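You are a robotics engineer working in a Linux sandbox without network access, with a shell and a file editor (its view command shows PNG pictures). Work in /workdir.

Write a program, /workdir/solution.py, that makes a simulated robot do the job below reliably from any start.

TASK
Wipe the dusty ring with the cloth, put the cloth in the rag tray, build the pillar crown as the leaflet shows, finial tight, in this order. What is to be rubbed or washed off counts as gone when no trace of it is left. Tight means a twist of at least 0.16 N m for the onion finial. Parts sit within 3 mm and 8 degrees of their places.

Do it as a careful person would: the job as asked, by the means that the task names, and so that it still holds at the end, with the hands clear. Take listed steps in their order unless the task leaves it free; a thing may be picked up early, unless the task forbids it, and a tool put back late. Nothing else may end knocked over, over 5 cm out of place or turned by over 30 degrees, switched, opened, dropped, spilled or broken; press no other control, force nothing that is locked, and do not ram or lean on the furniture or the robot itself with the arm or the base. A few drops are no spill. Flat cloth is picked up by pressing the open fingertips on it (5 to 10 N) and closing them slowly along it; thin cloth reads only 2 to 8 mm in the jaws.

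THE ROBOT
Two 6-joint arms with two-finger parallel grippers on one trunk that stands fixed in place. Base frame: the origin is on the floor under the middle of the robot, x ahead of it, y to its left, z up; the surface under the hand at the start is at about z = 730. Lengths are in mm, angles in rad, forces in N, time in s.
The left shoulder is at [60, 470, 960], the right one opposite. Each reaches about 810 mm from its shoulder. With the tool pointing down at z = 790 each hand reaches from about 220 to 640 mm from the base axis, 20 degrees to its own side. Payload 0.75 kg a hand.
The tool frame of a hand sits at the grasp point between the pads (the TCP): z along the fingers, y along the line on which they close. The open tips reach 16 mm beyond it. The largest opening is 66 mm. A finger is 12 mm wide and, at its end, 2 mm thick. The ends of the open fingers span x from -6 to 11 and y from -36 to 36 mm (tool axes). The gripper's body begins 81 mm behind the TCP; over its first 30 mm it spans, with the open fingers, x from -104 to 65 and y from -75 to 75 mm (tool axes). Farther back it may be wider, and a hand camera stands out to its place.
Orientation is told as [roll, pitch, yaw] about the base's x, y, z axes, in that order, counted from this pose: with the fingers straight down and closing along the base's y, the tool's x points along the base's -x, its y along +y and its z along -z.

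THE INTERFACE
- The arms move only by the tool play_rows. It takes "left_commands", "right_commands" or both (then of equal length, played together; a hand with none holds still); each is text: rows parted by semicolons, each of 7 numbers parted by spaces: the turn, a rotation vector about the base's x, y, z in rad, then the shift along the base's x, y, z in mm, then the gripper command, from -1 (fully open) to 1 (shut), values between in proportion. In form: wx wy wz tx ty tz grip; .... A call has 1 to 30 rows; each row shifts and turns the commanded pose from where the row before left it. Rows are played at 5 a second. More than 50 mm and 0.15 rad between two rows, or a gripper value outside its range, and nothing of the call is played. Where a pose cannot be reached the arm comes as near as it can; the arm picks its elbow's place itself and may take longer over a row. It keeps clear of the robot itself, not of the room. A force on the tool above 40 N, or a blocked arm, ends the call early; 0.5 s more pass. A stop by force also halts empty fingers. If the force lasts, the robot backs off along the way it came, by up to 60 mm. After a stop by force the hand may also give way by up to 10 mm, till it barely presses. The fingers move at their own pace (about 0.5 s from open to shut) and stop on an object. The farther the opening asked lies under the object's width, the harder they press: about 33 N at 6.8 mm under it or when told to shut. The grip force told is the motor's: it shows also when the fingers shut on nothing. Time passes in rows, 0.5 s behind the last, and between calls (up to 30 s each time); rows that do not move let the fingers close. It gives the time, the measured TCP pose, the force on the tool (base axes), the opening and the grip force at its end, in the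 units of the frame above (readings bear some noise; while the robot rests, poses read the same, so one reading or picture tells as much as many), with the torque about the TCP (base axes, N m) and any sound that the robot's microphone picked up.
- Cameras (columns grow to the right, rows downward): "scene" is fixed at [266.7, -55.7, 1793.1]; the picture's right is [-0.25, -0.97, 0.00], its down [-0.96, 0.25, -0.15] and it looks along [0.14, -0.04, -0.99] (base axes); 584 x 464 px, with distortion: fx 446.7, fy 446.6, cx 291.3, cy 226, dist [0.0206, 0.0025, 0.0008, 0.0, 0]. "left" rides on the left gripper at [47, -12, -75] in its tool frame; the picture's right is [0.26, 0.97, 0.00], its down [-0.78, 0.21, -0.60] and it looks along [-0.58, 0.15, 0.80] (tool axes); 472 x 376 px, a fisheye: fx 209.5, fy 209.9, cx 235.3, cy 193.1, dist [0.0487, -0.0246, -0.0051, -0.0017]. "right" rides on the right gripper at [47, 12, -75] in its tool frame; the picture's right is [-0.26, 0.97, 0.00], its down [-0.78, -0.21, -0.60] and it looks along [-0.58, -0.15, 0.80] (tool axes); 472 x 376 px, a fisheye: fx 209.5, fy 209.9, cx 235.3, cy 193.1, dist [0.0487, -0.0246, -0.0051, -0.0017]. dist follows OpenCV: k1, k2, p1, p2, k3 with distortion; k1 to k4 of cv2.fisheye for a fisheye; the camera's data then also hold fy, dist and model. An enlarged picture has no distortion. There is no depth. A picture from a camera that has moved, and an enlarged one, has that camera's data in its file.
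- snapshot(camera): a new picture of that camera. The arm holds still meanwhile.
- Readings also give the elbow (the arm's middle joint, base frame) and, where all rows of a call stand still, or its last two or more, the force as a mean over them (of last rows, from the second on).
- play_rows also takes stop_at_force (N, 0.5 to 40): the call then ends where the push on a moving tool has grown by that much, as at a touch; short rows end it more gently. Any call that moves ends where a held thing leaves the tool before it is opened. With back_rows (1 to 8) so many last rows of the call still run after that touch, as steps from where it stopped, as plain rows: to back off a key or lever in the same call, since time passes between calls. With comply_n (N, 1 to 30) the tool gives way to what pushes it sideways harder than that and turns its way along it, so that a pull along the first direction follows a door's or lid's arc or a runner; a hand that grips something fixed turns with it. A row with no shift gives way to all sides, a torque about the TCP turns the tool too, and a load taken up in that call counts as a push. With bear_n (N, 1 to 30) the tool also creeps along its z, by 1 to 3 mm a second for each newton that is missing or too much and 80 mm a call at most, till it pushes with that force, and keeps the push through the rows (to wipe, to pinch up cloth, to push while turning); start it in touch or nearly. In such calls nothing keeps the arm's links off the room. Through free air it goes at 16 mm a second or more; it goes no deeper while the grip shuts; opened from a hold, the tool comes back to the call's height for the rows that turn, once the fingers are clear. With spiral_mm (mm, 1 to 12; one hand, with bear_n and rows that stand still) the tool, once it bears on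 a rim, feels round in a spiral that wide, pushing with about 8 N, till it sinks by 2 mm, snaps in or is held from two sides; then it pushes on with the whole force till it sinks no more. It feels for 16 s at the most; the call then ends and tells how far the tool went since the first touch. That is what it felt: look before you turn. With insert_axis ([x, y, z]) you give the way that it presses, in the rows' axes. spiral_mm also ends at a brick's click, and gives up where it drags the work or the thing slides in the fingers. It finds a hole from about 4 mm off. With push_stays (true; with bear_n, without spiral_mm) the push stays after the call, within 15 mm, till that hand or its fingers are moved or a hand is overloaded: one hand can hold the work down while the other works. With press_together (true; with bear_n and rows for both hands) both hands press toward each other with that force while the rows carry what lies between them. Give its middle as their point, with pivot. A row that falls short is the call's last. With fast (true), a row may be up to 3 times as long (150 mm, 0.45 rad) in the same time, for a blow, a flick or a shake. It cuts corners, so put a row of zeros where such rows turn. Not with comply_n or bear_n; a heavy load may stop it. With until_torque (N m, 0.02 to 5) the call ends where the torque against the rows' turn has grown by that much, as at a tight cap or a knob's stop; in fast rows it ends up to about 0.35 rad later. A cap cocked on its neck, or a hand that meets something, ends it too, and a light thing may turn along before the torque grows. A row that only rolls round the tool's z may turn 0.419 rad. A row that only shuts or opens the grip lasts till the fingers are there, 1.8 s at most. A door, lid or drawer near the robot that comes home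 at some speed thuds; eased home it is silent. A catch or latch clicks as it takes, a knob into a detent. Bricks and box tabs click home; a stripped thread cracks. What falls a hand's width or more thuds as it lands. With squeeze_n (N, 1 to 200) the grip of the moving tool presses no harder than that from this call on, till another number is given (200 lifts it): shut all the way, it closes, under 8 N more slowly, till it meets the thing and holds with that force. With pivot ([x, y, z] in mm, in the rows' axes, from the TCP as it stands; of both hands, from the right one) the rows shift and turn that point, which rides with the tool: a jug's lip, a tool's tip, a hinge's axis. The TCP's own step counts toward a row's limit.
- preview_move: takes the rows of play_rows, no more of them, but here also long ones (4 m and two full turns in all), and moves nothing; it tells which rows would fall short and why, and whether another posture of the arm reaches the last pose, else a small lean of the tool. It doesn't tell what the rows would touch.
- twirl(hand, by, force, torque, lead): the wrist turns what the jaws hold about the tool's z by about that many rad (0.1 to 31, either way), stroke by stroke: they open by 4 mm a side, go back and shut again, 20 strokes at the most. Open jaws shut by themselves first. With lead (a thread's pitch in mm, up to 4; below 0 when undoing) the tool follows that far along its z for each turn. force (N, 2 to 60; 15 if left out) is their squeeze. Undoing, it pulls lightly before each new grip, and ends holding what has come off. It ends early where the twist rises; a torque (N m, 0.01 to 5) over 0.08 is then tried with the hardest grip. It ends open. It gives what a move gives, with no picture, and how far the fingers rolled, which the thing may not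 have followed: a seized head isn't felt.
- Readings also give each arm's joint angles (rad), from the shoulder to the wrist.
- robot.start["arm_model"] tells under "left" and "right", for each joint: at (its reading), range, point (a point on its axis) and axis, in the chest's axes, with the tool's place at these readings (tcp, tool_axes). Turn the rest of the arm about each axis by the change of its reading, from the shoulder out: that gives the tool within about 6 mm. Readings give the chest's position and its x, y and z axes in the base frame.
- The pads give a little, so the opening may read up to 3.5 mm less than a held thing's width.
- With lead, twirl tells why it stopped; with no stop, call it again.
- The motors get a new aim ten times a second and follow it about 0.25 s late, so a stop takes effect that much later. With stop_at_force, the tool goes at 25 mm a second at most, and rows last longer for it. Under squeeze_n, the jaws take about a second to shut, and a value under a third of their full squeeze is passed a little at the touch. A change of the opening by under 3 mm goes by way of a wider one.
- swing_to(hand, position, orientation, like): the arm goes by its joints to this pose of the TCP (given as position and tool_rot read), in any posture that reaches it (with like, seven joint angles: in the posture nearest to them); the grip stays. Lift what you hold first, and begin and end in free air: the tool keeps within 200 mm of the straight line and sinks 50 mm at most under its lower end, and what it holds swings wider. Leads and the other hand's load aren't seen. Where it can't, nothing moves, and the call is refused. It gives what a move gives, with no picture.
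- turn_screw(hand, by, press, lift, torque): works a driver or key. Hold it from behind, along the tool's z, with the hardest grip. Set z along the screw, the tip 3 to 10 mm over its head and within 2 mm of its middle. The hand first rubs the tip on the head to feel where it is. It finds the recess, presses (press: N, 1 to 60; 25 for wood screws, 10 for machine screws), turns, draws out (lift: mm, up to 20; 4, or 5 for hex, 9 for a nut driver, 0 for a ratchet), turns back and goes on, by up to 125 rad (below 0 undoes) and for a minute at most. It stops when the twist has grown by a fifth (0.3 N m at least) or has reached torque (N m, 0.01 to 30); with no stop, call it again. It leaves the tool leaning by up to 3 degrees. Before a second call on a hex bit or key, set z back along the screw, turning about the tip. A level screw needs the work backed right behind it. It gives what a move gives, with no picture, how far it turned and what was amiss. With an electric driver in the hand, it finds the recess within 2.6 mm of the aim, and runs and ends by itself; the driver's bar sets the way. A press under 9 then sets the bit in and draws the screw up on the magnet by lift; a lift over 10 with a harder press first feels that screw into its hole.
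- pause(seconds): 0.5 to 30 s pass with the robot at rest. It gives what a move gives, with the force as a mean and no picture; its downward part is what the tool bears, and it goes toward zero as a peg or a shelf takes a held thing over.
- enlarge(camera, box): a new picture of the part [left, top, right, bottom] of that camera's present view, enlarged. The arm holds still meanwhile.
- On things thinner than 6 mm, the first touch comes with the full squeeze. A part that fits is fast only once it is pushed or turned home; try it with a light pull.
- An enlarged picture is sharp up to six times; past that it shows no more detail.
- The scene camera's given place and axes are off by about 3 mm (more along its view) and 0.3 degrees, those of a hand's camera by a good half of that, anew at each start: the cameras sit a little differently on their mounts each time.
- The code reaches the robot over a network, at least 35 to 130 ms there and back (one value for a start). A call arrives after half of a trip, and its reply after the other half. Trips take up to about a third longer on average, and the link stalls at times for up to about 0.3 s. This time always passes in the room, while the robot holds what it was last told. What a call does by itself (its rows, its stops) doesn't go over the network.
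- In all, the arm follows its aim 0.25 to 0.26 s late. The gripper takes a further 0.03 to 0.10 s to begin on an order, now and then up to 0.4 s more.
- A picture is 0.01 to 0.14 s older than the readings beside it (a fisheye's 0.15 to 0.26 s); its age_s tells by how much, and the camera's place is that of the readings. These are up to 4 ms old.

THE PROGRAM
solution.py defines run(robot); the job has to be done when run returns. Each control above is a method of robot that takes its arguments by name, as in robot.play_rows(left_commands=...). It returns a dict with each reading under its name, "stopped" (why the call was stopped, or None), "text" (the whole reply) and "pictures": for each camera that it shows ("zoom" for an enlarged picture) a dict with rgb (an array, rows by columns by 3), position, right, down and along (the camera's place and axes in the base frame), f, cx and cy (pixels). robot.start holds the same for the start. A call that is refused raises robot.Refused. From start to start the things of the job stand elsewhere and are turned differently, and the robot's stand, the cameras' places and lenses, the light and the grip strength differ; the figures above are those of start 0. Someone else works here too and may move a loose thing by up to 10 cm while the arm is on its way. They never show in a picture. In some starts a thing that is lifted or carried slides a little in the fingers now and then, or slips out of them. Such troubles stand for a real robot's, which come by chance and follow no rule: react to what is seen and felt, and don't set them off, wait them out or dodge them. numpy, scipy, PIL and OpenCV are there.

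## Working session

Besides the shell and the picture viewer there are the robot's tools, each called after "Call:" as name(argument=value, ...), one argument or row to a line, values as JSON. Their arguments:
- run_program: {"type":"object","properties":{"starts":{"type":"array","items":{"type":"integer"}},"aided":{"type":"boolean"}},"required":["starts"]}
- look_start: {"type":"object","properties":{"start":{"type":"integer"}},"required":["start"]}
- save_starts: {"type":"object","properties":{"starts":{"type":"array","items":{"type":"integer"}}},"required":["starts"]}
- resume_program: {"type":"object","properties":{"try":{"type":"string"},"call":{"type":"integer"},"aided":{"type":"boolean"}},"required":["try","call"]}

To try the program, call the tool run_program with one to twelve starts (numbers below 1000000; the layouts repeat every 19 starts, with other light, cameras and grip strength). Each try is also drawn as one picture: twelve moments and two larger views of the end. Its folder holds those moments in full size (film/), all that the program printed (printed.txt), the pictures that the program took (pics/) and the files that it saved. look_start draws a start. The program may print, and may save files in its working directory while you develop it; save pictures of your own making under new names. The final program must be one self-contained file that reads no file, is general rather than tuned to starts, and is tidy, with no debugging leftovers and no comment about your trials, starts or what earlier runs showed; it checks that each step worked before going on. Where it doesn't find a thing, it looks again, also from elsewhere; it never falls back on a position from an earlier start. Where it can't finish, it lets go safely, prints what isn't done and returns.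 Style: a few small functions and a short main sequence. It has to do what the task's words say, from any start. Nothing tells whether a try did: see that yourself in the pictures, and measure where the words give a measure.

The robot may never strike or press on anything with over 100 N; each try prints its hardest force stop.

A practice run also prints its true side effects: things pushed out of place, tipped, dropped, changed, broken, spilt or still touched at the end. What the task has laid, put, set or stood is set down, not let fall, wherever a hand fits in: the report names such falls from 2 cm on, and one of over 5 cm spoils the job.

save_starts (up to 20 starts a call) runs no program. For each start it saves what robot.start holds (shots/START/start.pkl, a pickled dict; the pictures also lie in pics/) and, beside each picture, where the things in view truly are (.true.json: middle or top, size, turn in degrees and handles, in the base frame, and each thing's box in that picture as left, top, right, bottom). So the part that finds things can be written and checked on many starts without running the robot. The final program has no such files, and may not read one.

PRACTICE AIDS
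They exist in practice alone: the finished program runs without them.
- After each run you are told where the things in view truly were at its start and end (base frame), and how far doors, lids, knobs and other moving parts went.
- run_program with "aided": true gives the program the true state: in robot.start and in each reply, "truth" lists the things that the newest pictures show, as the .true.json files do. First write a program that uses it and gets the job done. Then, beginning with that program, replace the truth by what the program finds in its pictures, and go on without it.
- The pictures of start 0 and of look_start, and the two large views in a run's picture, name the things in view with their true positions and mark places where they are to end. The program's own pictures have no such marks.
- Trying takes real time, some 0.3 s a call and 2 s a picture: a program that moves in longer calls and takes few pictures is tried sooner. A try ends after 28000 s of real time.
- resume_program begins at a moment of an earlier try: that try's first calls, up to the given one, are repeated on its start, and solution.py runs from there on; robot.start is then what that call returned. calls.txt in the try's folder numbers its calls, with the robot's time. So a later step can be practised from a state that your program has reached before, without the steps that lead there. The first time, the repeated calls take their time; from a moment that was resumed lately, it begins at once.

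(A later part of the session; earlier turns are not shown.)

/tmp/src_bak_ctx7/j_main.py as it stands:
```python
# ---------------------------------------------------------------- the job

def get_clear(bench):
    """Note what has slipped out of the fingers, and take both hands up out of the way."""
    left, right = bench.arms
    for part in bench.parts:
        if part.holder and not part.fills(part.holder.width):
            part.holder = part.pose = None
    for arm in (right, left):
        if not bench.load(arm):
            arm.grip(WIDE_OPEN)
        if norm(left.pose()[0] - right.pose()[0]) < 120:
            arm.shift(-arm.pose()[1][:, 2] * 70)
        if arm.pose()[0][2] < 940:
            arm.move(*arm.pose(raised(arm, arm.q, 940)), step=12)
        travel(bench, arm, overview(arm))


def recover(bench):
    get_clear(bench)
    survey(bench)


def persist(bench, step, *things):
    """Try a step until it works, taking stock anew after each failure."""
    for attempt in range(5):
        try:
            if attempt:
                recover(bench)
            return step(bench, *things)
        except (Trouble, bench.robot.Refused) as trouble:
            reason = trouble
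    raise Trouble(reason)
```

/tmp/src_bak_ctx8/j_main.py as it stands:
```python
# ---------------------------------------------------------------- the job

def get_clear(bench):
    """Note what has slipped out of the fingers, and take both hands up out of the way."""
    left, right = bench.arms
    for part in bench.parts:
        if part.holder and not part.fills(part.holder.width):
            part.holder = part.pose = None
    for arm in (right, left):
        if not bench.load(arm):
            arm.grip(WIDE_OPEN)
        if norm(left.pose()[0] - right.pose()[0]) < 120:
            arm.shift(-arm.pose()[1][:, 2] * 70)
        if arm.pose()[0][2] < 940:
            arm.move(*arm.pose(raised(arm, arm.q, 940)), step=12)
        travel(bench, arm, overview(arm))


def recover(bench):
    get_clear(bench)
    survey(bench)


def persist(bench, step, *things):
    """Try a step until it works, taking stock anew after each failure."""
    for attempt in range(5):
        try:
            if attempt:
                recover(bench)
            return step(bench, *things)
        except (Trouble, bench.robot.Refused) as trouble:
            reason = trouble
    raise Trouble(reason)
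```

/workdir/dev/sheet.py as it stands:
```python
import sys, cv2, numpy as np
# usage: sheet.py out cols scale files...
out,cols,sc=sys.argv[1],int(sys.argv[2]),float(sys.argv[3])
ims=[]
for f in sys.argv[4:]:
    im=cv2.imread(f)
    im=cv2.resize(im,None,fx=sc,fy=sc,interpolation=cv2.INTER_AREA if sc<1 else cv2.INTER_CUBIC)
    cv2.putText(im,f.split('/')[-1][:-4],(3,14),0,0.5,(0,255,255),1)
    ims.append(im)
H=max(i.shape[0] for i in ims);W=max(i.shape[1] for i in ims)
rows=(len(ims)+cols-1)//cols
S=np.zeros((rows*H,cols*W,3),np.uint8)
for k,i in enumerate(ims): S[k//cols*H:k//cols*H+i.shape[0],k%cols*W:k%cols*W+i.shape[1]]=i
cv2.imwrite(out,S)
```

```bash
cd /workdir; cat src/h_build.py src/j_main.py
```

```text
# ---------------------------------------------------------------- building

BUILD_REACH, SCREW_REACH = 665, 525  # from the left shoulder to the pillar
WRIST_END = 2.85
TIGHT, ROLL_FRICTION = 0.16, 0.06  # N m


def sweep(bench, shift):
    """The ground that the plate passes over in a slide, or None if it would leave the board or meet the tray."""
    swept = [bench.plate._replace(centre=bench.plate.centre + shift * t, radius=8) for t in np.linspace(0.1, 1, 10)]
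    rims = np.array([polygon(box_corners(block, BOARD)[:4], 6)[0] for block in swept])
    return swept if gap_to(bench.board, rims[-1]).max() < 5 and gap_to(bench.tray, rims).min() > 5 else None


def in_the_way(bench, swept):
    return [part for part in bench.loose() if min(gap_to(block, part.block().centre) for block in swept) < part.block().radius]


def hemming(bench, place, parts):
    """How much the plate, in that place, would hinder the hands from getting at these parts."""
    trial = copy(bench)
    trial.parts = [part for part in bench.parts if part.fitted]
    trial.move_plate(place)
    return sum(np.clip(easiest_grasp(trial, part) - 4, 0, 20) for part in parts if norm(level(part.pose[0] - place)) < 250)


def plan_slide(bench, reach):
    """The best stance at the pillar, the shift that brings it within reach, and the ground that the plate sweeps."""
    place, slides, best = bench.plate.centre, [], (np.inf, None, None, None)
    holds = [ideal_hold(74, tilt) for tilt in (58, 68)]
    removal = {part: 3 + easiest_grasp(bench, part) for part in bench.loose()}
    for shift in grid(312, 12, EX, EY):
        distance = norm(level(place + shift - bench.left.shoulder))
        swept = SCREW_REACH - 25 < distance < reach - 5 and sweep(bench, shift)
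        if swept:
            blockers = in_the_way(bench, swept)
            effort = norm(shift) / 60 + 3 * (distance > SCREW_REACH) + max(distance - 620, 0) / 12
            slides.append((effort + sum(map(removal.get, blockers)), shift, swept, blockers))
    for effort, shift, swept, blockers in sorted(slides, key=cost_of)[:150]:
        if effort + 1 < best[0]:
            effort += hemming(bench, place + shift, [part for part in bench.loose() if part not in blockers])
            blocks = obstacles(bench, blockers, pillar=False)
            for arm in bench.arms:
                stance = best_stance(bench, arm, upright(place), holds, WIDE_OPEN, blocks, shift, back=60)
                best = min(best, (effort + stance.cost, stance, shift, swept), key=cost_of)
    if best[1] is None:
        raise Trouble('no way to slide the plate within reach')
    return best[1:]


def slide_plate(bench, reach):
    """Take hold of the pillar and slide its plate to a handy place, after moving the parts that stand in its way."""
    stance, shift, swept = plan_slide(bench, reach)
    while in_the_way(bench, swept):
        relay(bench, in_the_way(bench, swept)[0], swept)
        stance, shift, swept = plan_slide(bench, reach)
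    arm, back = stance.arm, -55 * unit(level(stance.rotation[:, 2]))
    take_turn(bench, arm)
    arm.opening = WIDE_OPEN
    travel(bench, arm, arm.reach(aim(stance, upright(bench.plate.centre))[0] + back + UP * 30, stance.rotation))
    p = aim(stance, upright(sight_stack(bench, arm, 16)[0]))[0]
    arm.move(p + back * 0.7, step=10)
    arm.move(p, step=8)
    arm.grip(0)
    if not arm.grips(20):
        raise Trouble('the fingers did not close on the pillar')
    start = arm.pose()[0]
    arm.shift(shift, 8)
    bench.move_plate(bench.plate.centre + arm.pose()[0] - start)
    arm.grip(WIDE_OPEN)
    arm.shift(back + UP * 20)
    sight_stack(bench, arm, 16)


def place_plate(bench, part, reach):
    """See to it that the pillar is within reach of the left shoulder and does not keep the hands from a part."""
    if part in bench.loose() and hemming(bench, bench.plate.centre, [part]) > 10:
        slide_plate(bench, SCREW_REACH)
    while bench.pillar_distance() > reach + 8:
        slide_plate(bench, reach)


def sight_stack(bench, arm, reach, view=None):
    """Note where the pillar stands; returns the pose of its foot."""
    foot = sight(view or past_hand(bench, arm), 'pillar', bench.stack(), upright(bench.plate.centre), reach, 0.003)
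    bench.move_plate(foot[0])
    return foot


def line_up(bench, part, seat, aside):
    """Hold a part over the pillar, or aside from it, and look at both; returns the stance and the pillar's foot."""
    arm, hover = part.holder, STUD_TOP + 16
    stance = best_stance(bench, arm, upright(bench.plate.centre, BOARD + seat), [part.pose], opening_for(part),
                         obstacles(bench, pillar=False), UP * (hover - seat))
    if stance.hold is None:
        raise Trouble('the pillar is out of reach')
    take_turn(bench, arm)
    p, R = aim(stance, upright(bench.plate.centre, BOARD + hover))
    travel(bench, arm, arm.reach(p - R[:, 0] * aside, R))
    view = arm.look()
    if not (check_hold(part, view) and part.held_well()):
        raise Trouble('the %s has shifted in the fingers' % part.name)
    view.hide(place_points(compose(arm.pose(), part.pose), part.solid.hull))
    foot = sharpen(bench.robot, view, bench.stack(part is not bench.finial), [sight_stack(bench, arm, 14, view)],
                   [2, 2, 2, 0.006, 0.006, 0.006], focus=cuboid((-25, 25), (-25, 25), (PILLAR_TOP - 25, STUD_TOP))).pose
    return stance._replace(hold=part.pose), foot


def along(pose, height):
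    return compose(pose, (UP * height, np.eye(3)))


def height_over(part, foot):
    return compose(part.holder.pose(), part.pose)[0][2] - foot[0][2]


def feel_down(part, stance, foot, entry, depth):
    """Lower a held part by depth past where its hole begins; tells whether it met a rim and had to feel round for the way."""
    arm, height = part.holder, 20
    while height > 2:
        p, R = aim(stance, along(foot, entry + height))
        arm.move(p, R, step=4)
        if height < 10 and norm(level(arm.pose()[0] - p)) < 1:
            break
        height = min(height, height_over(part, foot) - entry) - 4
    arm.press(5)
    met = height_over(part, foot) > entry - depth
    if met:
        arm.press(6, spiral_mm=4)
        arm.press(9)
    return met


def cocked(ring, foot):
    return angle(ring.holder.pose()[1] @ ring.pose[1][:, 2], foot[1][:, 2]) > 14


def caught(ring, foot):
    """Stop pushing a ring that resists; tells whether it hangs on the pillar's top, where a push would wedge it."""
    arm, entry = ring.holder, PILLAR_TOP - ring.solid.bore
    arm.relax()
    if height_over(ring, foot) < entry - 20:
        return False
    check_hold(ring, arm.look())
    say('caught?', '%.1f' % (height_over(ring, foot) - entry), '%.1f' % angle(arm.pose()[1] @ ring.pose[1][:, 2], foot[1][:, 2]))
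    return height_over(ring, foot) > entry - 6 or cocked(ring, foot)


def run_along(ring, foot, goal):
    """Slide a held ring along the pillar in short steps, rocking it free where it binds; tells whether it got to goal."""
    arm = ring.holder
    for rock in np.radians([0, 0, 3, -3, 6, -6]):
        (p, R), way = arm.pose(), goal - height_over(ring, foot)
        if rock or not cocked(ring, foot):
            R = align(R @ ring.pose[1][:, 2], foot[1][:, 2]) @ R @ turn(EY * rock)
        for rise in np.linspace(0, way, int(abs(way) / 22) + 2):
            arm.move(p + UP * rise, R, step=8)
            if abs(arm.pose()[0][2] - p[2] - rise) > 11:
                break
        else:
            return True
        if caught(ring, foot) and way < 0:
            break
    return False


def thread(bench, ring):
    """Lower the held ring over the pillar to its seat, or take it off again."""
    arm, seat = ring.holder, bench.stack_height()
    stance, foot = line_up(bench, ring, seat, 0)
    stuck = feel_down(ring, stance, foot, PILLAR_TOP - ring.solid.bore, 9) and caught(ring, foot)
    if not stuck and (height_over(ring, foot) < seat + 12 or run_along(ring, foot, seat + 8)):
        arm.press(7)
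        say('seat', height_over(ring, foot) - seat)
        ring.fitted = abs(height_over(ring, foot) - seat) < 8
    if not ring.fitted:
        run_along(ring, foot, STUD_TOP + 12)
        raise Trouble('the %s does not find its seat' % ring.name)
    let_go(ring, None, ring.solid.height + 20)


def fit(bench, ring):
    """Put the next ring on the pillar."""
    place_plate(bench, ring, BUILD_REACH)
    flip(bench, ring)
    fetch(bench, ring)
    thread(bench, ring)


def roll_to(arm, goal, **options):
    """Turn the wrist's last joint alone; tells whether it met with resistance."""
    arm.relax()
    rows = arm.rows(np.linspace(arm.q, np.r_[arm.q[:5], goal], int(abs(goal - arm.q[5]) / 0.145) + 2)[1:])
    return any(arm.play(rows[first:first + 30], **options) or -arm.effort[5] > 0.2 for first in range(0, len(rows), 30))


def start_finial(bench, finial):
    """Set the finial on the stud, turn it, and try with a light pull whether the thread has caught."""
    arm = bench.left
    fetch(bench, finial)
    stance, foot = line_up(bench, finial, PILLAR_TOP, min(48, 568 - bench.pillar_distance()))
    feel_down(finial, stance, foot, STUD_TOP, 2.5)
    say('height', height_over(finial, foot))
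    roll_to(arm, -WRIST_END, bear_n=3, until_torque=0.1)
    arm.shift(UP * 10, 4)
    say('height', height_over(finial, foot), arm.effort)
    if arm.effort[2] > -4.5:
        raise Trouble('the thread has not caught')
    arm.relax()
    finial.holder = finial.pose = None


def sight_finial(bench):
    """Where the finial's base is on the stud."""
    bench.finial.fitted = False
    base = sight(past_hand(bench, bench.left), 'finial', FINIAL, upright(bench.plate.centre, BOARD + PILLAR_TOP + 4), 8, 0.003)[0]
    bench.finial.fitted = True
    bench.move_plate(base)
    return base


def regrip(bench, squeeze, height):
    """Let go of the finial, wind the wrist back, and take hold again squarely on its axis."""
    arm = bench.left
    arm.grip(WIDE_OPEN)
    arm.swing(np.r_[arm.q[:5], WRIST_END])
    R = arm.pose()[1]
    arm.move(sight_finial(bench) + UP * height, align(R[:, 2], -UP) @ R, step=3)
    arm.grip(0, squeeze_n=squeeze)
    if not arm.grips():
        raise Trouble('the fingers did not close on the finial')


def cinch(bench):
    """Bear on the finial's flange, so that the plate stays put, and turn in small steps; returns the twist reached."""
    arm, twists = bench.left, [0, 0]
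    regrip(bench, 4, 28)
    arm.press(10, 15)
    arm.grip(0, squeeze_n=200)
    while len(twists) < 26 and twists[-1] < 2.3 * TIGHT and np.mean(twists[-2:]) < 1.6 * TIGHT:
        arm.play(np.outer([1, 0, 0], [0, 0, -0.04, 0, 0, 0]), bear_n=10)
        twists.append(-arm.effort[5] - ROLL_FRICTION)
        say('cinch', '%.3f %.3f' % (arm.q[5], -arm.effort[5]), arm.pose()[0], arm.width)
    return np.mean(twists[-2:])


def tighten(bench):
    """Screw the finial home, stroke by stroke."""
    arm = bench.left
    for _ in range(12):
        regrip(bench, 10, 33)
        met = roll_to(arm, -WRIST_END, until_torque=0.08)
        say('rolled', met, '%.3f %.3f' % (arm.q[5], -arm.effort[5]), arm.pose()[0], arm.width)
        if met and cinch(bench) > 1.2 * TIGHT:
            arm.grip(WIDE_OPEN)
            return arm.shift(UP * 60)
    raise Trouble('the finial does not get tight')


def crown(bench, finial):
    """Put the finial on, unless it is no longer on the table, and tighten it."""
    place_plate(bench, finial, SCREW_REACH)
    if finial.pose:
        start_finial(bench, finial)
    else:
        base = level(bench.plate.centre, BOARD + PILLAR_TOP)
        stance = best_stance(bench, bench.left, (base, np.eye(3)), [ideal_hold(56, 0)], WIDE_OPEN, obstacles(bench, pillar=False))
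        if stance.hold is None:
            raise Trouble('the pillar is out of reach')
        bench.left.opening = WIDE_OPEN
        travel(bench, bench.left, bench.left.reach(base + UP * 60, stance.rotation))
    tighten(bench)


# ---------------------------------------------------------------- the job

def prepare(bench):
    """Find the board, calibrate both arms on it and find the things of the job."""
    find_board(bench, bench.robot.start['pictures']['scene'])
    bench.right.swing(PARK)
    if not bench.board:
        bench.left.swing(PARK)
        find_board(bench, bench.robot.snapshot(camera='scene')['pictures']['scene'])
    if not bench.board:
        raise Trouble('the board is not in sight')
    for arm in bench.arms:
        calibrate(bench, arm)
    survey(bench)


def get_clear(bench):
    """Note what has slipped out of the fingers, and take both hands up out of the way."""
    left, right = bench.arms
    for arm in bench.arms:
        arm.rest(2, squeeze_n=200)
    for part in bench.parts:
        if part.holder and not part.holder.grips():
            part.holder = part.pose = None
    if right.width < 0.8:
        bench.cloth_holder = None
    for arm in (right, left):
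        if not bench.load(arm):
            arm.grip(WIDE_OPEN)
        if norm(left.pose()[0] - right.pose()[0]) < 120:
            arm.shift(-arm.pose()[1][:, 2] * 70)
        if arm.pose()[0][2] < 940:
            arm.move(*arm.pose(raised(arm, arm.q, 940)), step=12)
        travel(bench, arm, overview(arm))


def suspects(bench, part):
    """Places where a fallen part may be, the likeliest first."""
    if part.pose:
        yield level(part.pose[0])
    part.pose, spots = None, []
    for arm in bench.arms:
        travel(bench, arm, overview(arm))
    for views in islice(viewpoints(bench), 2):
        mask(views, bench.tray, bench.cloth, bench.plate, *bench.column(), *(other.block() for other in bench.loose()))
        spots += odd_spots(bench, views, 2)
    yield from spots
    for block in [bench.plate] + [bench.tray] * (not bench.stowed):
        yield from corners(block.centre, (64, 64), block.yaw)


def inspect(bench, part, spot):
    """Look at a spot from close by and from the side; tells whether a fallen part is there, and notes how it lies."""
    pose, holds = upright(spot, BOARD + 85), [ideal_hold(0, tilt) for tilt in (45, 30, 15)]
    stance = min((best_stance(bench, arm, pose, holds, WIDE_OPEN, obstacles(bench))
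                  for arm in bench.arms if not bench.load(arm)), key=cost_of)
    if stance.hold is None:
        return bool(part.pose)
    take_turn(bench, stance.arm)
    stance.arm.opening = WIDE_OPEN
    travel(bench, stance.arm, stance.arm.reach(*aim(stance, pose)))
    found = fit_part(bench, past_hand(bench, stance.arm), part, spot, any_way=True)
    say('found', '%.1f %.2f' % found[:2], found.pose[0], angle(found.pose[1][:, 2], UP), _true(found.solid, found.pose))
    there = found.quality > 0.2 and found.score > 8
    if there:
        part.note(found)
    return there


def take_stock(bench):
    """Get clear, find everything anew and put down what the hands still hold."""
    get_clear(bench)
    if bench.cloth_holder and not bench.wiped:
        lay_cloth(bench, bench.cloth_home)
        travel(bench, bench.right, overview(bench.right))
    survey(bench)
    for part in bench.parts:
        if part.holder:
            put_aside(bench, part)
    for part in bench.parts:
        if part.lost and not part.fitted:
            any(inspect(bench, part, spot) for spot in suspects(bench, part))


def persist(bench, step, *things):
    """Try a step until it works, taking stock after each failure."""
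    for attempt in range(6):
        try:
            if attempt:
                take_stock(bench)
            return step(bench, *things)
        except (Trouble, bench.robot.Refused) as trouble:
            reason = trouble
    raise Trouble(reason)


def withdraw(bench):
    """Put down whatever is still held and park both arms."""
    get_clear(bench)
    for part in bench.parts:
        if part.holder:
            put_aside(bench, part)
    if bench.cloth_holder:
        lay_cloth(bench, bench.cloth_home)
    for arm in bench.arms:
        travel(bench, arm, PARK)


def run(robot):
    bench = Bench(robot)
    steps = [('bring the pillar within reach', place_plate, bench.rings[0], BUILD_REACH),
             ('wipe the dusty ring', wipe, bench.rings[0]),
             ('put the cloth in the tray', stow_cloth),
             *[('fit the ' + ring.name, fit, ring) for ring in bench.rings],
             ('screw on the finial', crown, bench.finial)]
    try:
        prepare(bench)
        while steps:
            persist(bench, *steps[0][1:])
            steps.pop(0)
    except (Trouble, robot.Refused) as trouble:
        print('Gave up, as %s. Not done: %s.' % (trouble, ', '.join(step[0] for step in steps)))
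    try:
        if bench.plate:
            withdraw(bench)
    except (Trouble, robot.Refused) as trouble:
        print('The hands are not put away, as %s.' % trouble)
```

```bash
cd /workdir/runs/053_start475/pics; python3 /workdir/dev/sheet.py /tmp/s1.png 4 0.8 115_left.png 140_left.png 160_left.png 177_left.png 197_left.png 202_left.png 205_left.png 213_left.png 220_left.png 224_left.png 237_left.png 252_left.png 266_left.png 281_left.png 284_left.png 302_left.png; python3 /workdir/dev/sheet.py /tmp/s2.png 4 0.8 313_left.png 318_left.png 331_left.png 357_left.png 377_left.png 392_left.png 409_left.png 414_left.png 467_left.png 482_left.png 497_left.png 502_left.png 591_left.png 611_left.png 616_left.png 634_left.png
```

```text
(no output)
```

View /tmp/s1.png

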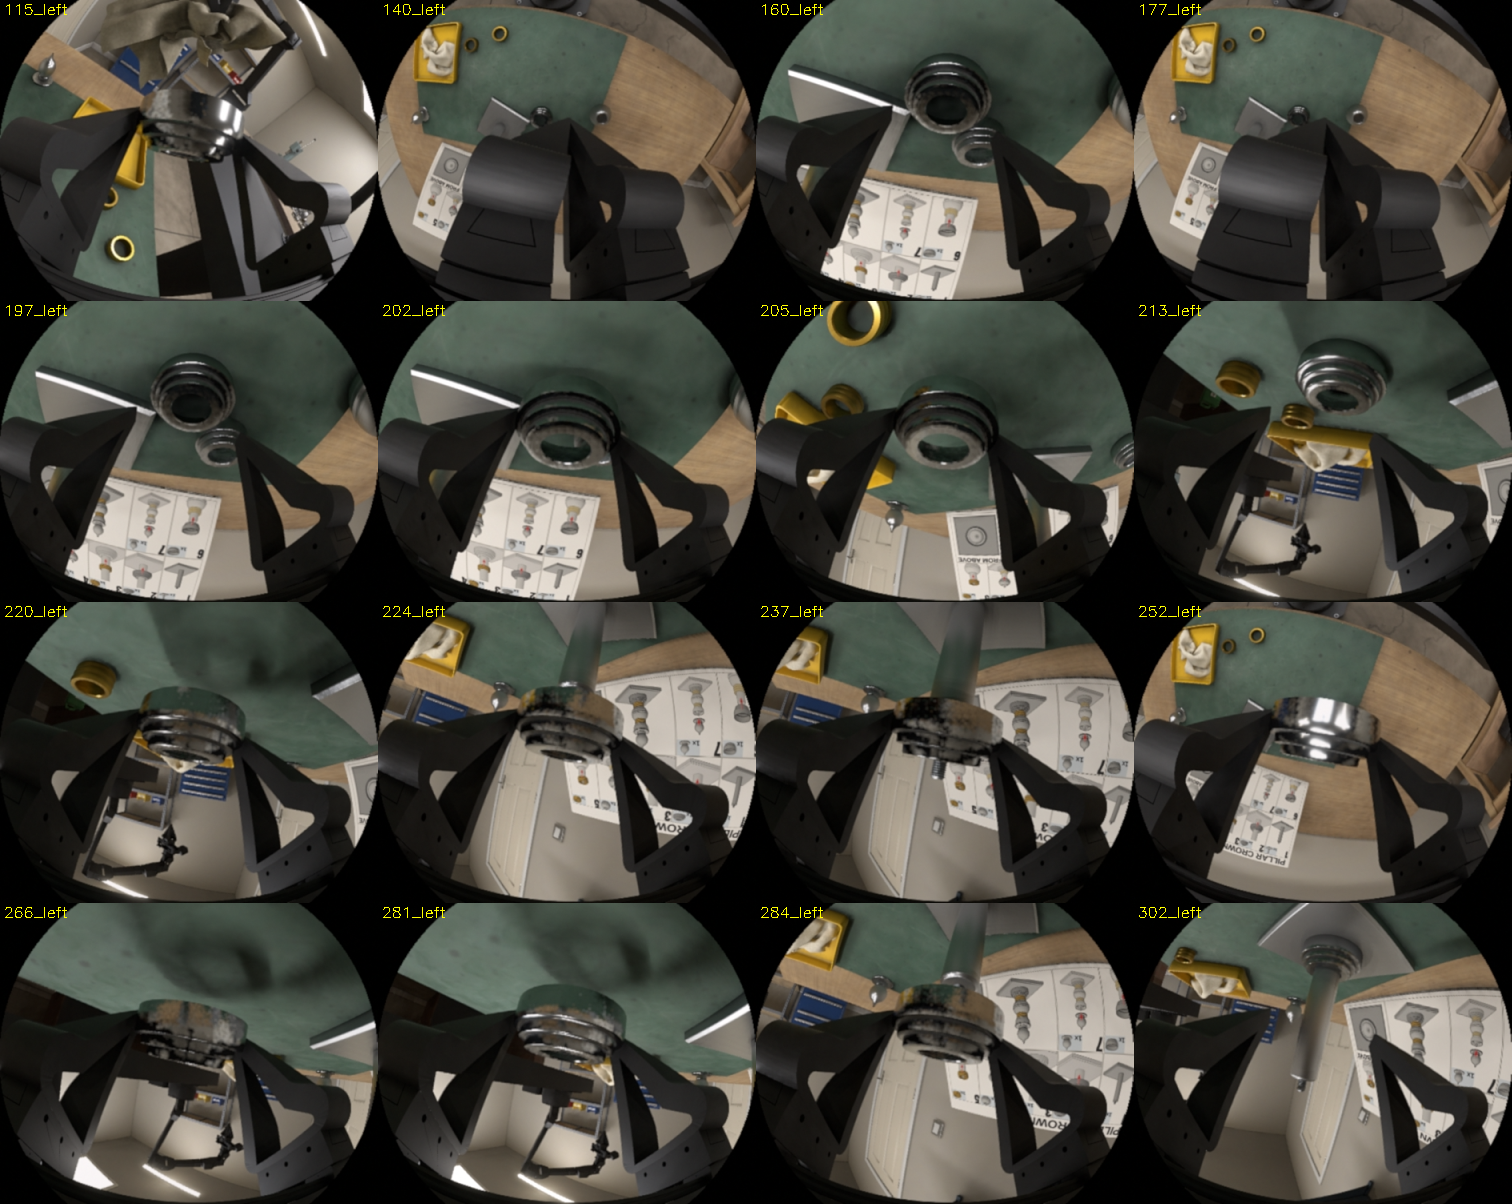

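View /tmp/s2.png

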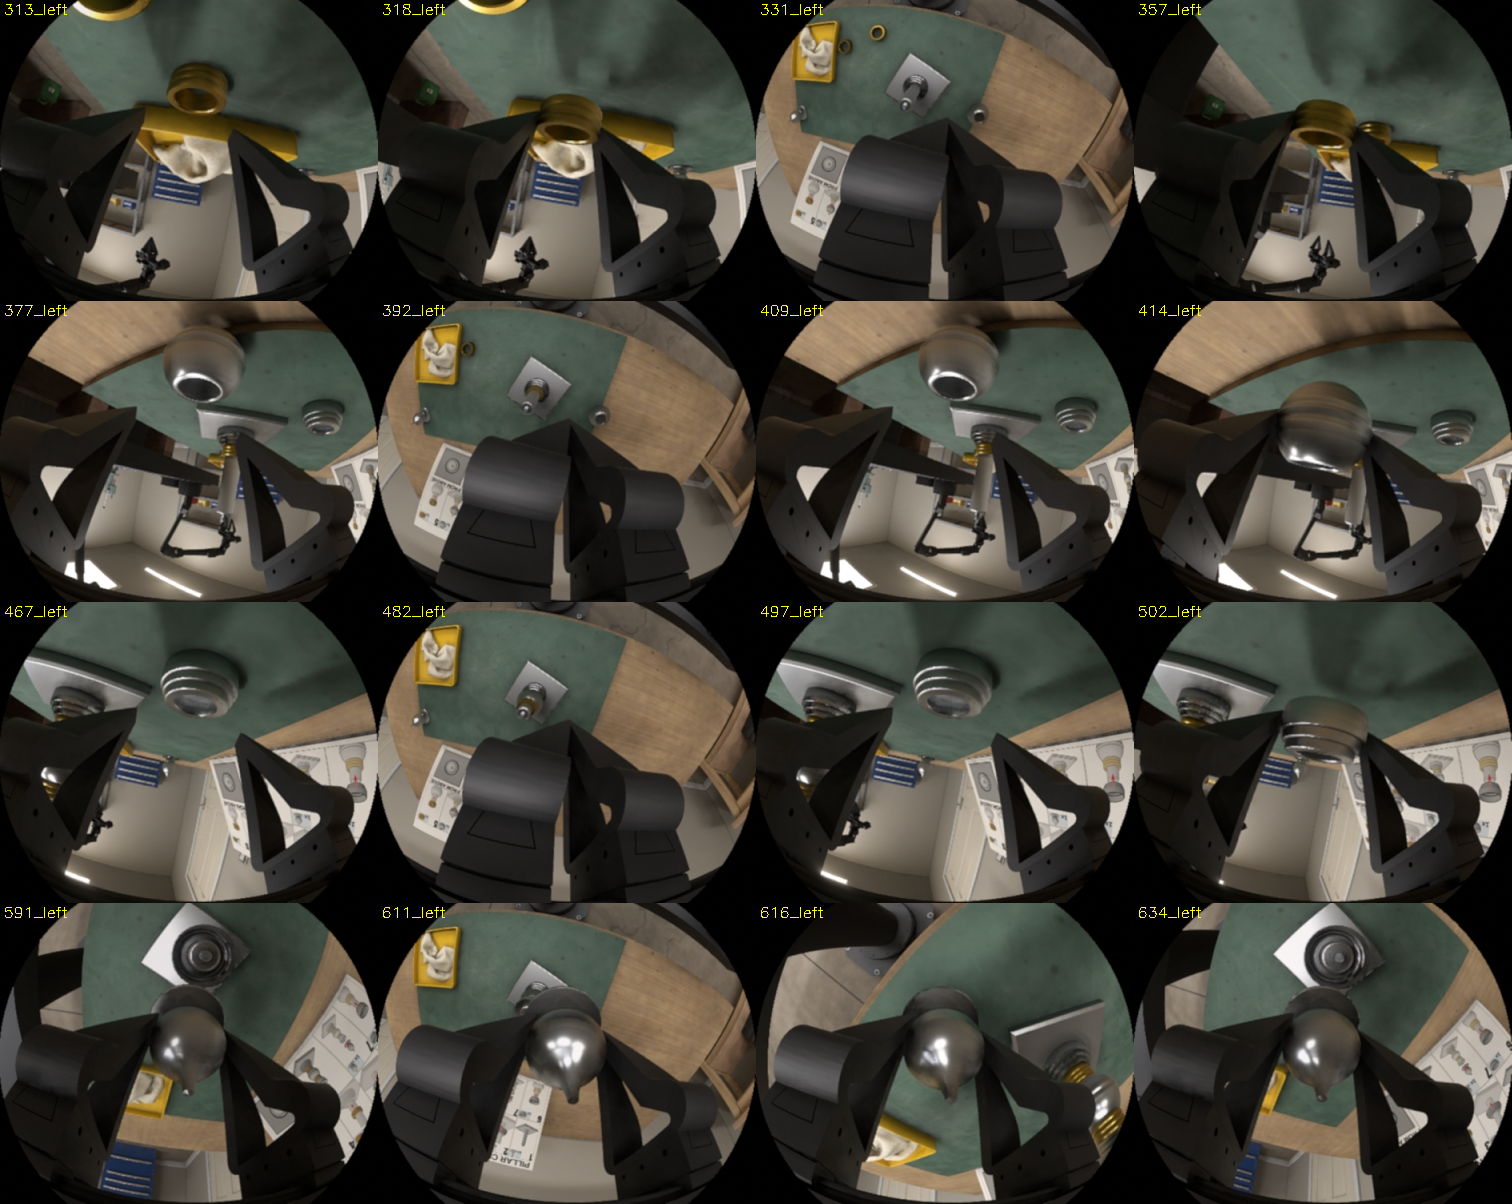

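```bash
cd /workdir; ls src dev; cat src/g_handle.py; grep -n "def grips" -B3 -A12 src/*.py; grep -n "def grip(" -A16 src/*.py
```

```text
dev:
brief.sh
cal1.py
cal2.py
cal3.py
dust.py
e1.py
e2.py
e3.py
e4.py
e5.py
e6.py
e7.py
final.sh
fit0.py
fit1.py
harness.py
jt.py
lib0.py
load.py
mk.sh
mock.py
mont.py
ov.py
pics.py
regress.py
res.sh
run.sh
shape.py
sheet.py
stiff.py
stiff2.py
sub.py
tr.py
truebench.py
unused.py
z1.py
z10.py
z11.py
z12.py
z2.py
z3.py
z4.py
z5.py
z6.py
z7.py
z8.py
z9.py
zooms.py

src:
a_base.py
b_arm.py
c_view.py
d_solid.py
e_survey.py
f_plan.py
g_handle.py
h_build.py
i_cloth.py
j_main.py


# ---------------------------------------------------------------- picking and placing

def sharpen(robot, view, solid, guesses, spread, frame=np.eye(3), focus=None):
    """Refine the guessed poses in an enlarged picture and return the best Sighting."""
    view = view.enlarge(robot, np.vstack([place_points(pose, solid.hull if focus is None else focus) for pose in guesses]))
    return max((refine(view, solid, pose, spread, frame, (10, 7, 5, 3, 3)) for pose in guesses), key=lambda f: f.score)


def sight(view, name, solid, pose, reach, lean, least=0.1):
    """The exact pose of something that is expected within reach of a pose."""
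    guesses = [above(pose, dz) for dz in (0, -3, 3)[:1 + 2 * (reach > 5)]]
    found = locate(view, solid, guesses, grid(reach, 0.7, EX, EY), [2, 2, 2, lean, lean, lean])
    if found.quality < least:
        raise Trouble('the %s is not where it was' % name)
    return found.pose


def swung(part, pose, axis, most, step):
    """A pose and its neighbours, turned by up to so many degrees about the line on which the part is pinched."""
    p, R = pose
    pinch = p + R[:, 2] * part.solid.pinch
    swings = [turn(axis * np.radians(a)) for a in sorted(np.arange(-most, most + 1, step), key=abs)]
    return [(pinch + S @ (p - pinch), S @ R) for S in swings]


def check_hold(part, view):
    """See how a part now sits between the fingers; tells whether it could be made out."""
    arm = part.holder
    if not arm.grips():
        raise Trouble('the %s has slipped out of the fingers' % part.name)
    pose, axes, guesses = compose(arm.pose(), part.pose), arm.pose()[1], []
    for reach, swing in ((5, 10), (14, 60)):
        shifts = (grid(reach, 1, axes[:, 0], axes[:, 2]) + grid(1, 1, axes[:, 1])[:, None]).reshape(-1, 3)
        found = locate(view, part.solid, swung(part, pose, axes[:, 1], swing, 5), shifts, [2, 1, 2, 0.02, 0.1, 0.02], axes)
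        guesses += swung(part, found.pose, axes[:, 1], 9, 3)
        if found.quality > 0.2:
            break
    if found.quality > 0.1:
        sharp = sharpen(arm.robot, view, part.solid, guesses, [1, 1, 1, 0.015, 0.04, 0.015], axes)
        part.pose = compose(invert(arm.pose()), sharp.pose)
    return found.quality > 0.1


def close_on(part, arm, pose):
    """Shut the fingers on a part at a pose, which centres it between them."""
    p, R = compose(invert(arm.pose()), pose)
    arm.grip(0)
    if not arm.grips():
        raise Trouble('the fingers did not close on the %s' % part.name)
    part.pose, part.holder = (p - EY * (p + R[:, 2] * part.solid.pinch), R), arm


def pick(bench, part, stance):
    """Look at a part from above, go down round it, close the fingers and lift it."""
    arm, rise = stance.arm, part.solid.height + 22
    take_turn(bench, arm)
    arm.opening = opening_for(part)
    travel(bench, arm, arm.reach(*aim(stance, above(part.pose, rise))))
    lean = 0.01 if part.pose[1][2, 2] > 0.99 else 0.06
    part.pose = sight(arm.look(), part.name, part.solid, part.pose, 16, lean, 0.15)
    arm.move(*aim(stance, above(part.pose, rise - 12)), step=7)
    view = arm.look()
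    part.pose = sight(view, part.name, part.solid, part.pose, 4, lean, 0.15)
    found = sharpen(bench.robot, view, part.solid, [part.pose], [2, 2, 2, lean, lean, lean])
    if found.quality < 0.12:
        part.lost = True
        raise Trouble('the %s does not lie as it seemed to' % part.name)
    arm.move(*aim(stance, found.pose), step=7)
    close_on(part, arm, found.pose)
    arm.shift(UP * 30)
    check_hold(part, arm.look())


def let_go(part, pose, rise):
    arm = part.holder
    arm.grip(opening_for(part))
    part.pose, part.holder, part.lost = pose, None, False
    arm.shift(UP * rise)


def low_hold(part, hold):
    """A hold, swung back and drawn out so far that palm and fingertips will stay off the board, which then rights the part."""
    most = 45 + 0.6 * part.solid.pinch
    p, R = min(swung(part, hold, EY, 60, 3), key=lambda other: max(angle(other[1][:, 2], -UP), most))
    lowest = ((np.vstack(fingers(opening_for(part)) + PALM) - p) @ R[:, 2]).min()
    return p + R[:, 2] * min(lowest - 1, 0), R


def set_down(bench, part, place):
    arm, pose = part.holder, upright(place)
    stance = best_stance(bench, arm, pose, [low_hold(part, part.pose)], opening_for(part), obstacles(bench))
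    if stance.hold is None:
        raise Trouble('no room to set the %s down' % part.name)
    take_turn(bench, arm)
    travel(bench, arm, arm.reach(*aim(stance, above(pose, 30))))
    check_hold(part, arm.look())
    stance = stance._replace(hold=low_hold(part, part.pose))
    sag = part.solid.radius * norm(np.cross(stance.hold[1][:, 2], part.pose[1][:, 2]))
    arm.move(*aim(stance, above(pose, 5 + sag)), step=6)
    arm.press(3 + sag / 3)
    let_go(part, pose, part.solid.height + 25)


def free_places(bench, part, step, blocks):
    """Places on the board with room for a part."""
    places = bench.board.centre + grid(275, step, EX, EY)
    room = np.min([gap_to(block, places) for block in blocks], 0) - part.solid.radius
    return places[(room > 20) & (gap_to(bench.board, places) < -part.solid.radius - 10)]


def best_place(bench, part, grasps, avoid=()):
    """The best of some grasps, and where to set the part down with it.

    Best is a place where the left hand can take it as it needs to, next one where it can take it at all.
    """
    best, blocks = (np.inf, None, None), obstacles(bench, [part]) + [bench.tray, bench.plate]
    for step, tilt, toll in ((25, part.tilts[0], 0), (12.5, 35, 8)):
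        places = [(toll + min(grasp_for(bench, bench.left, part, [tilt], upright(place)).cost, 40), place)
                  for place in free_places(bench, part, step, [*blocks, *avoid]) if best[0] > toll + 4]
        for later, place in sorted(places, key=cost_of):
            for grasp in grasps:
                if later + grasp.cost < best[0]:
                    drop = best_stance(bench, grasp.arm, upright(place), [low_hold(part, grasp.hold)], opening_for(part), blocks)
                    best = min(best, (later + grasp.cost + drop.cost, grasp, place), key=cost_of)
    if best[1] is None:
        raise Trouble('no way to move the %s' % part.name)
    return best[1:]


def put_aside(bench, part):
    """Set a held part down where the left hand can pick it up."""
    set_down(bench, part, best_place(bench, part, [Stance(0, part.holder, part.pose, None)])[1])


def relay(bench, part, avoid=()):
    """Carry a part to where the left hand can pick it up; neighbours that keep the hands from it go first."""
    around = part.block()._replace(radius=120)
    for other in sorted(bench.loose(), key=lambda other: gap_to(around, other.pose[0])):
        if gap_to(around, other.pose[0]) < 20 and easiest_grasp(bench, other) < 14 < easiest_grasp(bench, part):
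            relay(bench, other, [*avoid, around])
    grasp, place = best_place(bench, part, any_grasps(bench, part), avoid)
    pick(bench, part, grasp)
    set_down(bench, part, place)


def fetch(bench, part):
    """Get a part well into the left hand, by way of another place if need be."""
    if part.holder and part.held_well():
        return
    if part.holder:
        put_aside(bench, part)
    if not part.pose:
        raise Trouble('the %s is not in sight' % part.name)
    for bearable in (9, 14):
        if grasp_for(bench, bench.left, part, part.tilts).cost > bearable:
            relay(bench, part)
    stance = grasp_for(bench, bench.left, part, part.tilts)
    if stance.hold is None:
        raise Trouble('no room to grasp the %s' % part.name)
    pick(bench, part, stance)


def facing(bench, pose, distance, tilt=0):
    """The right hand's pose on the axis of a presented ring, with its fingers across those of the left."""
    axis = pose[1][:, 2]
    across = unit(np.cross(axis, bench.left.pose()[1][:, 1]))
    R = np.array([np.cross(across, axis), across, axis]).T @ turn(-EY * np.radians(tilt))
    return pose[0] - axis * distance - R @ PINCH, R


def present(bench, ring, tilt=0):
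    """Hold a ring up in the left hand, underside toward the right hand; returns its pose as the right hand sees it."""
    left, right = bench.arms
    fetch(bench, ring)
    postures = [left.reach(np.array([390.0, 0, z]), tool(-100, 90, 150)) for z in (930, 980, 1040)]
    travel(bench, left, max(postures, key=lambda q: min(clearance(obstacles(bench), left.body(q, np.vstack(PALM))), 25)))
    p, R = pose = compose(left.pose(), ring.pose)
    right.opening = WIDE_OPEN
    travel(bench, right, right.reach(*facing(bench, pose, 90, tilt)))
    right.move(*facing(bench, pose, 40, tilt))
    found = locate(right.look(), ring.solid, [(p + R[:, 2] * d, R) for d in (0, -4, 4, -8, 8)],
                   grid(16, 0.8, *R.T[:2]), [3, 3, 3, 0.03, 0.03, 0.03])
    if found.quality < 0.12:
        raise Trouble('the right hand does not see the %s' % ring.name)
    return found.pose


def flip(bench, ring):
    """If a ring stands the wrong way up, turn it over by passing it to the right hand, which sets it down."""
    left, right = bench.arms
    if ring.solid is ring.shapes[0]:
        return
    pose = present(bench, ring, 30)
    right.move(*facing(bench, pose, -5, 30), step=6)
    close_on(ring, right, pose)
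    ring.solid, ring.pose = ring.shapes[0], compose(ring.pose, (UP * ring.solid.height, turn(EX * np.pi)))
    left.grip(WIDE_OPEN)
    left.shift(-left.pose()[1][:, 2] * 70)
    check_hold(ring, right.look())
    put_aside(bench, ring)
src/b_arm.py-170-        self.opening = opening
src/b_arm.py-171-        self.rest(2, **options)
src/b_arm.py-172-
src/b_arm.py:173:    def grips(self, width=27):
src/b_arm.py-174-        return self.width > width
src/b_arm.py-175-
src/b_arm.py-176-    def press(self, force, count=9, **options):
src/b_arm.py-177-        """Creep down until the tool bears with that force."""
src/b_arm.py-178-        return self.rest(count, bear_n=force, insert_axis=[0, 0, -1], **options)
src/b_arm.py-179-
src/b_arm.py-180-    def look(self):
src/b_arm.py-181-        return View(self.robot.snapshot(camera=self.side)['pictures'][self.side], self.camera(), self.side, self.gains)
src/b_arm.py-182-
src/b_arm.py-183-    def body(self, q, hand):
src/b_arm.py-184-        """Points on the hand, given in tool axes, and under the forearm."""
src/b_arm.py-185-        p, R = self.pose(q)
src/b_arm.py:169:    def grip(self, opening, **options):
src/b_arm.py-170-        self.opening = opening
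src/b_arm.py-171-        self.rest(2, **options)
src/b_arm.py-172-
src/b_arm.py-173-    def grips(self, width=27):
src/b_arm.py-174-        return self.width > width
src/b_arm.py-175-
src/b_arm.py-176-    def press(self, force, count=9, **options):
src/b_arm.py-177-        """Creep down until the tool bears with that force."""
src/b_arm.py-178-        return self.rest(count, bear_n=force, insert_axis=[0, 0, -1], **options)
src/b_arm.py-179-
src/b_arm.py-180-    def look(self):
src/b_arm.py-181-        return View(self.robot.snapshot(camera=self.side)['pictures'][self.side], self.camera(), self.side, self.gains)
src/b_arm.py-182-
src/b_arm.py-183-    def body(self, q, hand):
src/b_arm.py-184-        """Points on the hand, given in tool axes, and under the forearm."""
src/b_arm.py-185-        p, R = self.pose(q)
```

```bash
cd /workdir; sed -n 75,182p src/b_arm.py; for r in 102,114 133,147 166,170 280,291 335,349 366,370 421,435 450,454 542,559; do sed -n ${r}p runs/053_start475/calls.txt | awk '{printf "%s:%s(%s) ", $1, substr($4,1,4), (NR>1? sprintf("%.1f",$2-p):$2); p=$2} END{print ""}'; done
```

```text
        e = self.errors if errors is None else errors
        p, R = self.forward((self.q if q is None else q) + e[:6])
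        return p + e[6:9] + R[:, 2] * e[15], R

    def camera(self, q=None, errors=None):
        e = self.errors if errors is None else errors
        p, R = self.pose(q, e)
        return p + R @ (self.mount[0] + e[9:12]), R @ turn(e[12:15]) @ self.mount[1]

    def solve(self, p, R):
        """Joint readings that bring the tool to a pose, or None out of reach."""
        d = p - self.errors[6:9] - R[:, 2] * (HAND + self.errors[15]) - self.shoulder
        span, m = norm(d), -self.sign
        if not 150 < span < UPPER_ARM + FOREARM - 2:
            return None
        azimuth, rise = np.arctan2(d[1], d[0]), np.arcsin(d[2] / span)
        a = np.arccos((UPPER_ARM ** 2 + span ** 2 - FOREARM ** 2) / (2 * UPPER_ARM * span))
        b = np.arccos((FOREARM ** 2 + span ** 2 - UPPER_ARM ** 2) / (2 * FOREARM * span))
        lift = np.pi / 2 - rise - a - ELBOW_BEND
        M = (turn(UP * azimuth) @ turn(EY * (b - rise))).T @ R @ FLANGE.T
        wrist = m * np.arctan2(M[1, 0], -M[2, 0]), np.arccos(np.clip(M[0, 0], -1, 1)), m * np.arctan2(M[0, 1], M[0, 2])
        return np.array([m * azimuth, lift, b - rise + np.pi / 2 - lift, *wrist]) - self.errors[:6]

    def reach(self, p, R):
        q = self.solve(p, R)
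        if q is None:
            raise Trouble('the %s hand cannot reach %s' % (self.side, np.round(p)))
        return q

    def command(self, q, effort):
        """The commanded pose under which the soft joints stand at q and exert that effort."""
        return self.forward(q + COMPLIANCE * effort - np.eye(6)[1] * 0.0025 * shoulder_load(q))

    def rows(self, path, slack=False):
        """Command rows that take the joints through path; with slack, those that stay put stop pushing."""
        rows, last, effort = [], self.q, friction(self.q, np.zeros(6)) if slack else self.effort
        p0, R0 = self.command(last, self.effort)
        for q in path:
            moving = np.abs(q - last) > 4e-4
            last, effort = np.where(moving, q, last), np.where(moving, friction(q, np.sign(q - last)), effort)
            p1, R1 = self.command(q, effort)
            step = np.r_[turn_of(R1 @ R0.T), p1 - p0]
            parts = int(max(norm(step[:3]) / 0.148, norm(step[3:]) / 49)) + 1
            rows += [step / parts] * parts
            p0, R0 = p1, R1
        return rows

    def send(self, rows, **options):
        text = ';'.join(' '.join('%.5f' % v for v in row) for row in rows)
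        return self.read(self.robot.play_rows(**{self.side + '_commands': text}, **options))

    def play(self, rows, openings=None, **options):
        """Play any number of rows; returns why they were stopped, if they were."""
        openings = [self.opening] * len(rows) if openings is None else openings
        rows, self.opening = np.c_[rows, 1 - 2 * np.array(openings) / WIDE_OPEN], openings[-1]
        for first in range(0, len(rows), 30):
            stopped = self.send(rows[first:first + 30], **options)['stopped']
            if stopped:
                self.send([rows[-1] * np.eye(7)[6]] * 2)
                return stopped

    def follow(self, path):
        """Go along a joint path and come to rest."""
        stopped = self.play(self.rows(path + path[-1:] * 3))
        if stopped:
            raise Trouble(stopped)

    def joint_path(self, start, goal, step=1):
        fine = [self.forward(q) for q in np.linspace(start, goal, 7)]
        steps = [max(norm(b[0] - a[0]) / 40, norm(turn_of(b[1] @ a[1].T)) / 0.13) for a, b in zip(fine, fine[1:])]
        count = int(max(6 * max(steps), np.abs(goal - start).max() / 0.17) / step) + 1
        return list(np.linspace(start, goal, count + 1)[1:])

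    def line(self, start, goal, step):
        """Joint path along a straight line between two poses."""
        shift, spin = goal[0] - start[0], turn_of(goal[1] @ start[1].T)
        count = int(max(norm(shift) / step, norm(spin) * 250 / step)) + 1
        return [self.reach(start[0] + shift * t, turn(spin * t) @ start[1]) for t in np.linspace(0, 1, count + 1)[1:]]

    def swing(self, goal):
        self.follow(self.joint_path(self.q, goal))

    def move(self, p, R=None, step=20):
        self.follow(self.line(self.pose(), (p, self.pose()[1] if R is None else R), step))

    def shift(self, by, step=12):
        self.move(self.pose()[0] + by, step=step)

    def rest(self, count, **options):
        return self.play([np.zeros(6)] * count, **options)

    def relax(self):
        self.play(self.rows([self.q] * 3, slack=True))

    def grip(self, opening, **options):
        self.opening = opening
        self.rest(2, **options)

    def grips(self, width=27):
        return self.width > width

    def press(self, force, count=9, **options):
        """Creep down until the tool bears with that force."""
        return self.rest(count, bear_n=force, insert_axis=[0, 0, -1], **options)

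    def look(self):
        return View(self.robot.snapshot(camera=self.side)['pictures'][self.side], self.camera(), self.side, self.gains)

102:snap(217.1) 103:play(5.3) 104:play(6.1) 105:play(1.1) 106:play(1.0) 107:play(1.0) 108:play(1.0) 109:play(5.0) 110:play(1.3) 111:play(3.0) 112:play(1.4) 113:play(1.4) 114:snap(0.1) 
133:enla(280.2) 134:play(2.3) 135:play(1.2) 136:play(2.1) 137:play(1.0) 138:play(1.0) 139:play(1.0) 140:play(1.4) 141:play(4.7) 142:play(1.4) 143:play(3.6) 144:play(2.5) 145:play(1.4) 146:play(1.4) 147:snap(0.1) 
166:enla(338.3) 167:play(2.3) 168:play(1.7) 169:play(1.8) 170:snap(0.1) 
280:enla(555.8) 281:play(2.6) 282:play(1.0) 283:play(1.0) 284:play(0.9) 285:play(1.4) 286:play(4.7) 287:play(1.4) 288:play(5.2) 289:play(1.4) 290:play(1.4) 291:snap(0.0) 
335:enla(652.9) 336:play(2.9) 337:play(1.1) 338:play(2.2) 339:play(1.0) 340:play(1.0) 341:play(1.0) 342:play(1.0) 343:play(4.6) 344:play(1.4) 345:play(3.4) 346:play(5.6) 347:play(1.4) 348:play(1.4) 349:snap(0.0) 
366:enla(709.1) 367:play(2.9) 368:play(1.2) 369:play(1.8) 370:snap(0.1) 
421:enla(805.9) 422:play(2.3) 423:play(1.2) 424:play(2.1) 425:play(1.0) 426:play(1.0) 427:play(1.0) 428:play(1.4) 429:play(4.7) 430:play(1.4) 431:play(3.8) 432:play(4.6) 433:play(1.4) 434:play(1.4) 435:snap(0.1) 
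450:enla(854.5) 451:play(2.3) 452:play(1.7) 453:play(1.8) 454:snap(0.1) 
542:enla(1037.7) 543:play(3.9) 544:play(1.6) 545:play(1.6) 546:play(2.4) 547:play(1.2) 548:play(5.0) 549:play(1.8) 550:play(1.0) 551:play(1.0) 552:play(1.0) 553:play(4.7) 554:play(1.4) 555:play(7.1) 556:play(0.8) 557:play(1.4) 558:play(1.4) 559:snap(0.1) 
```

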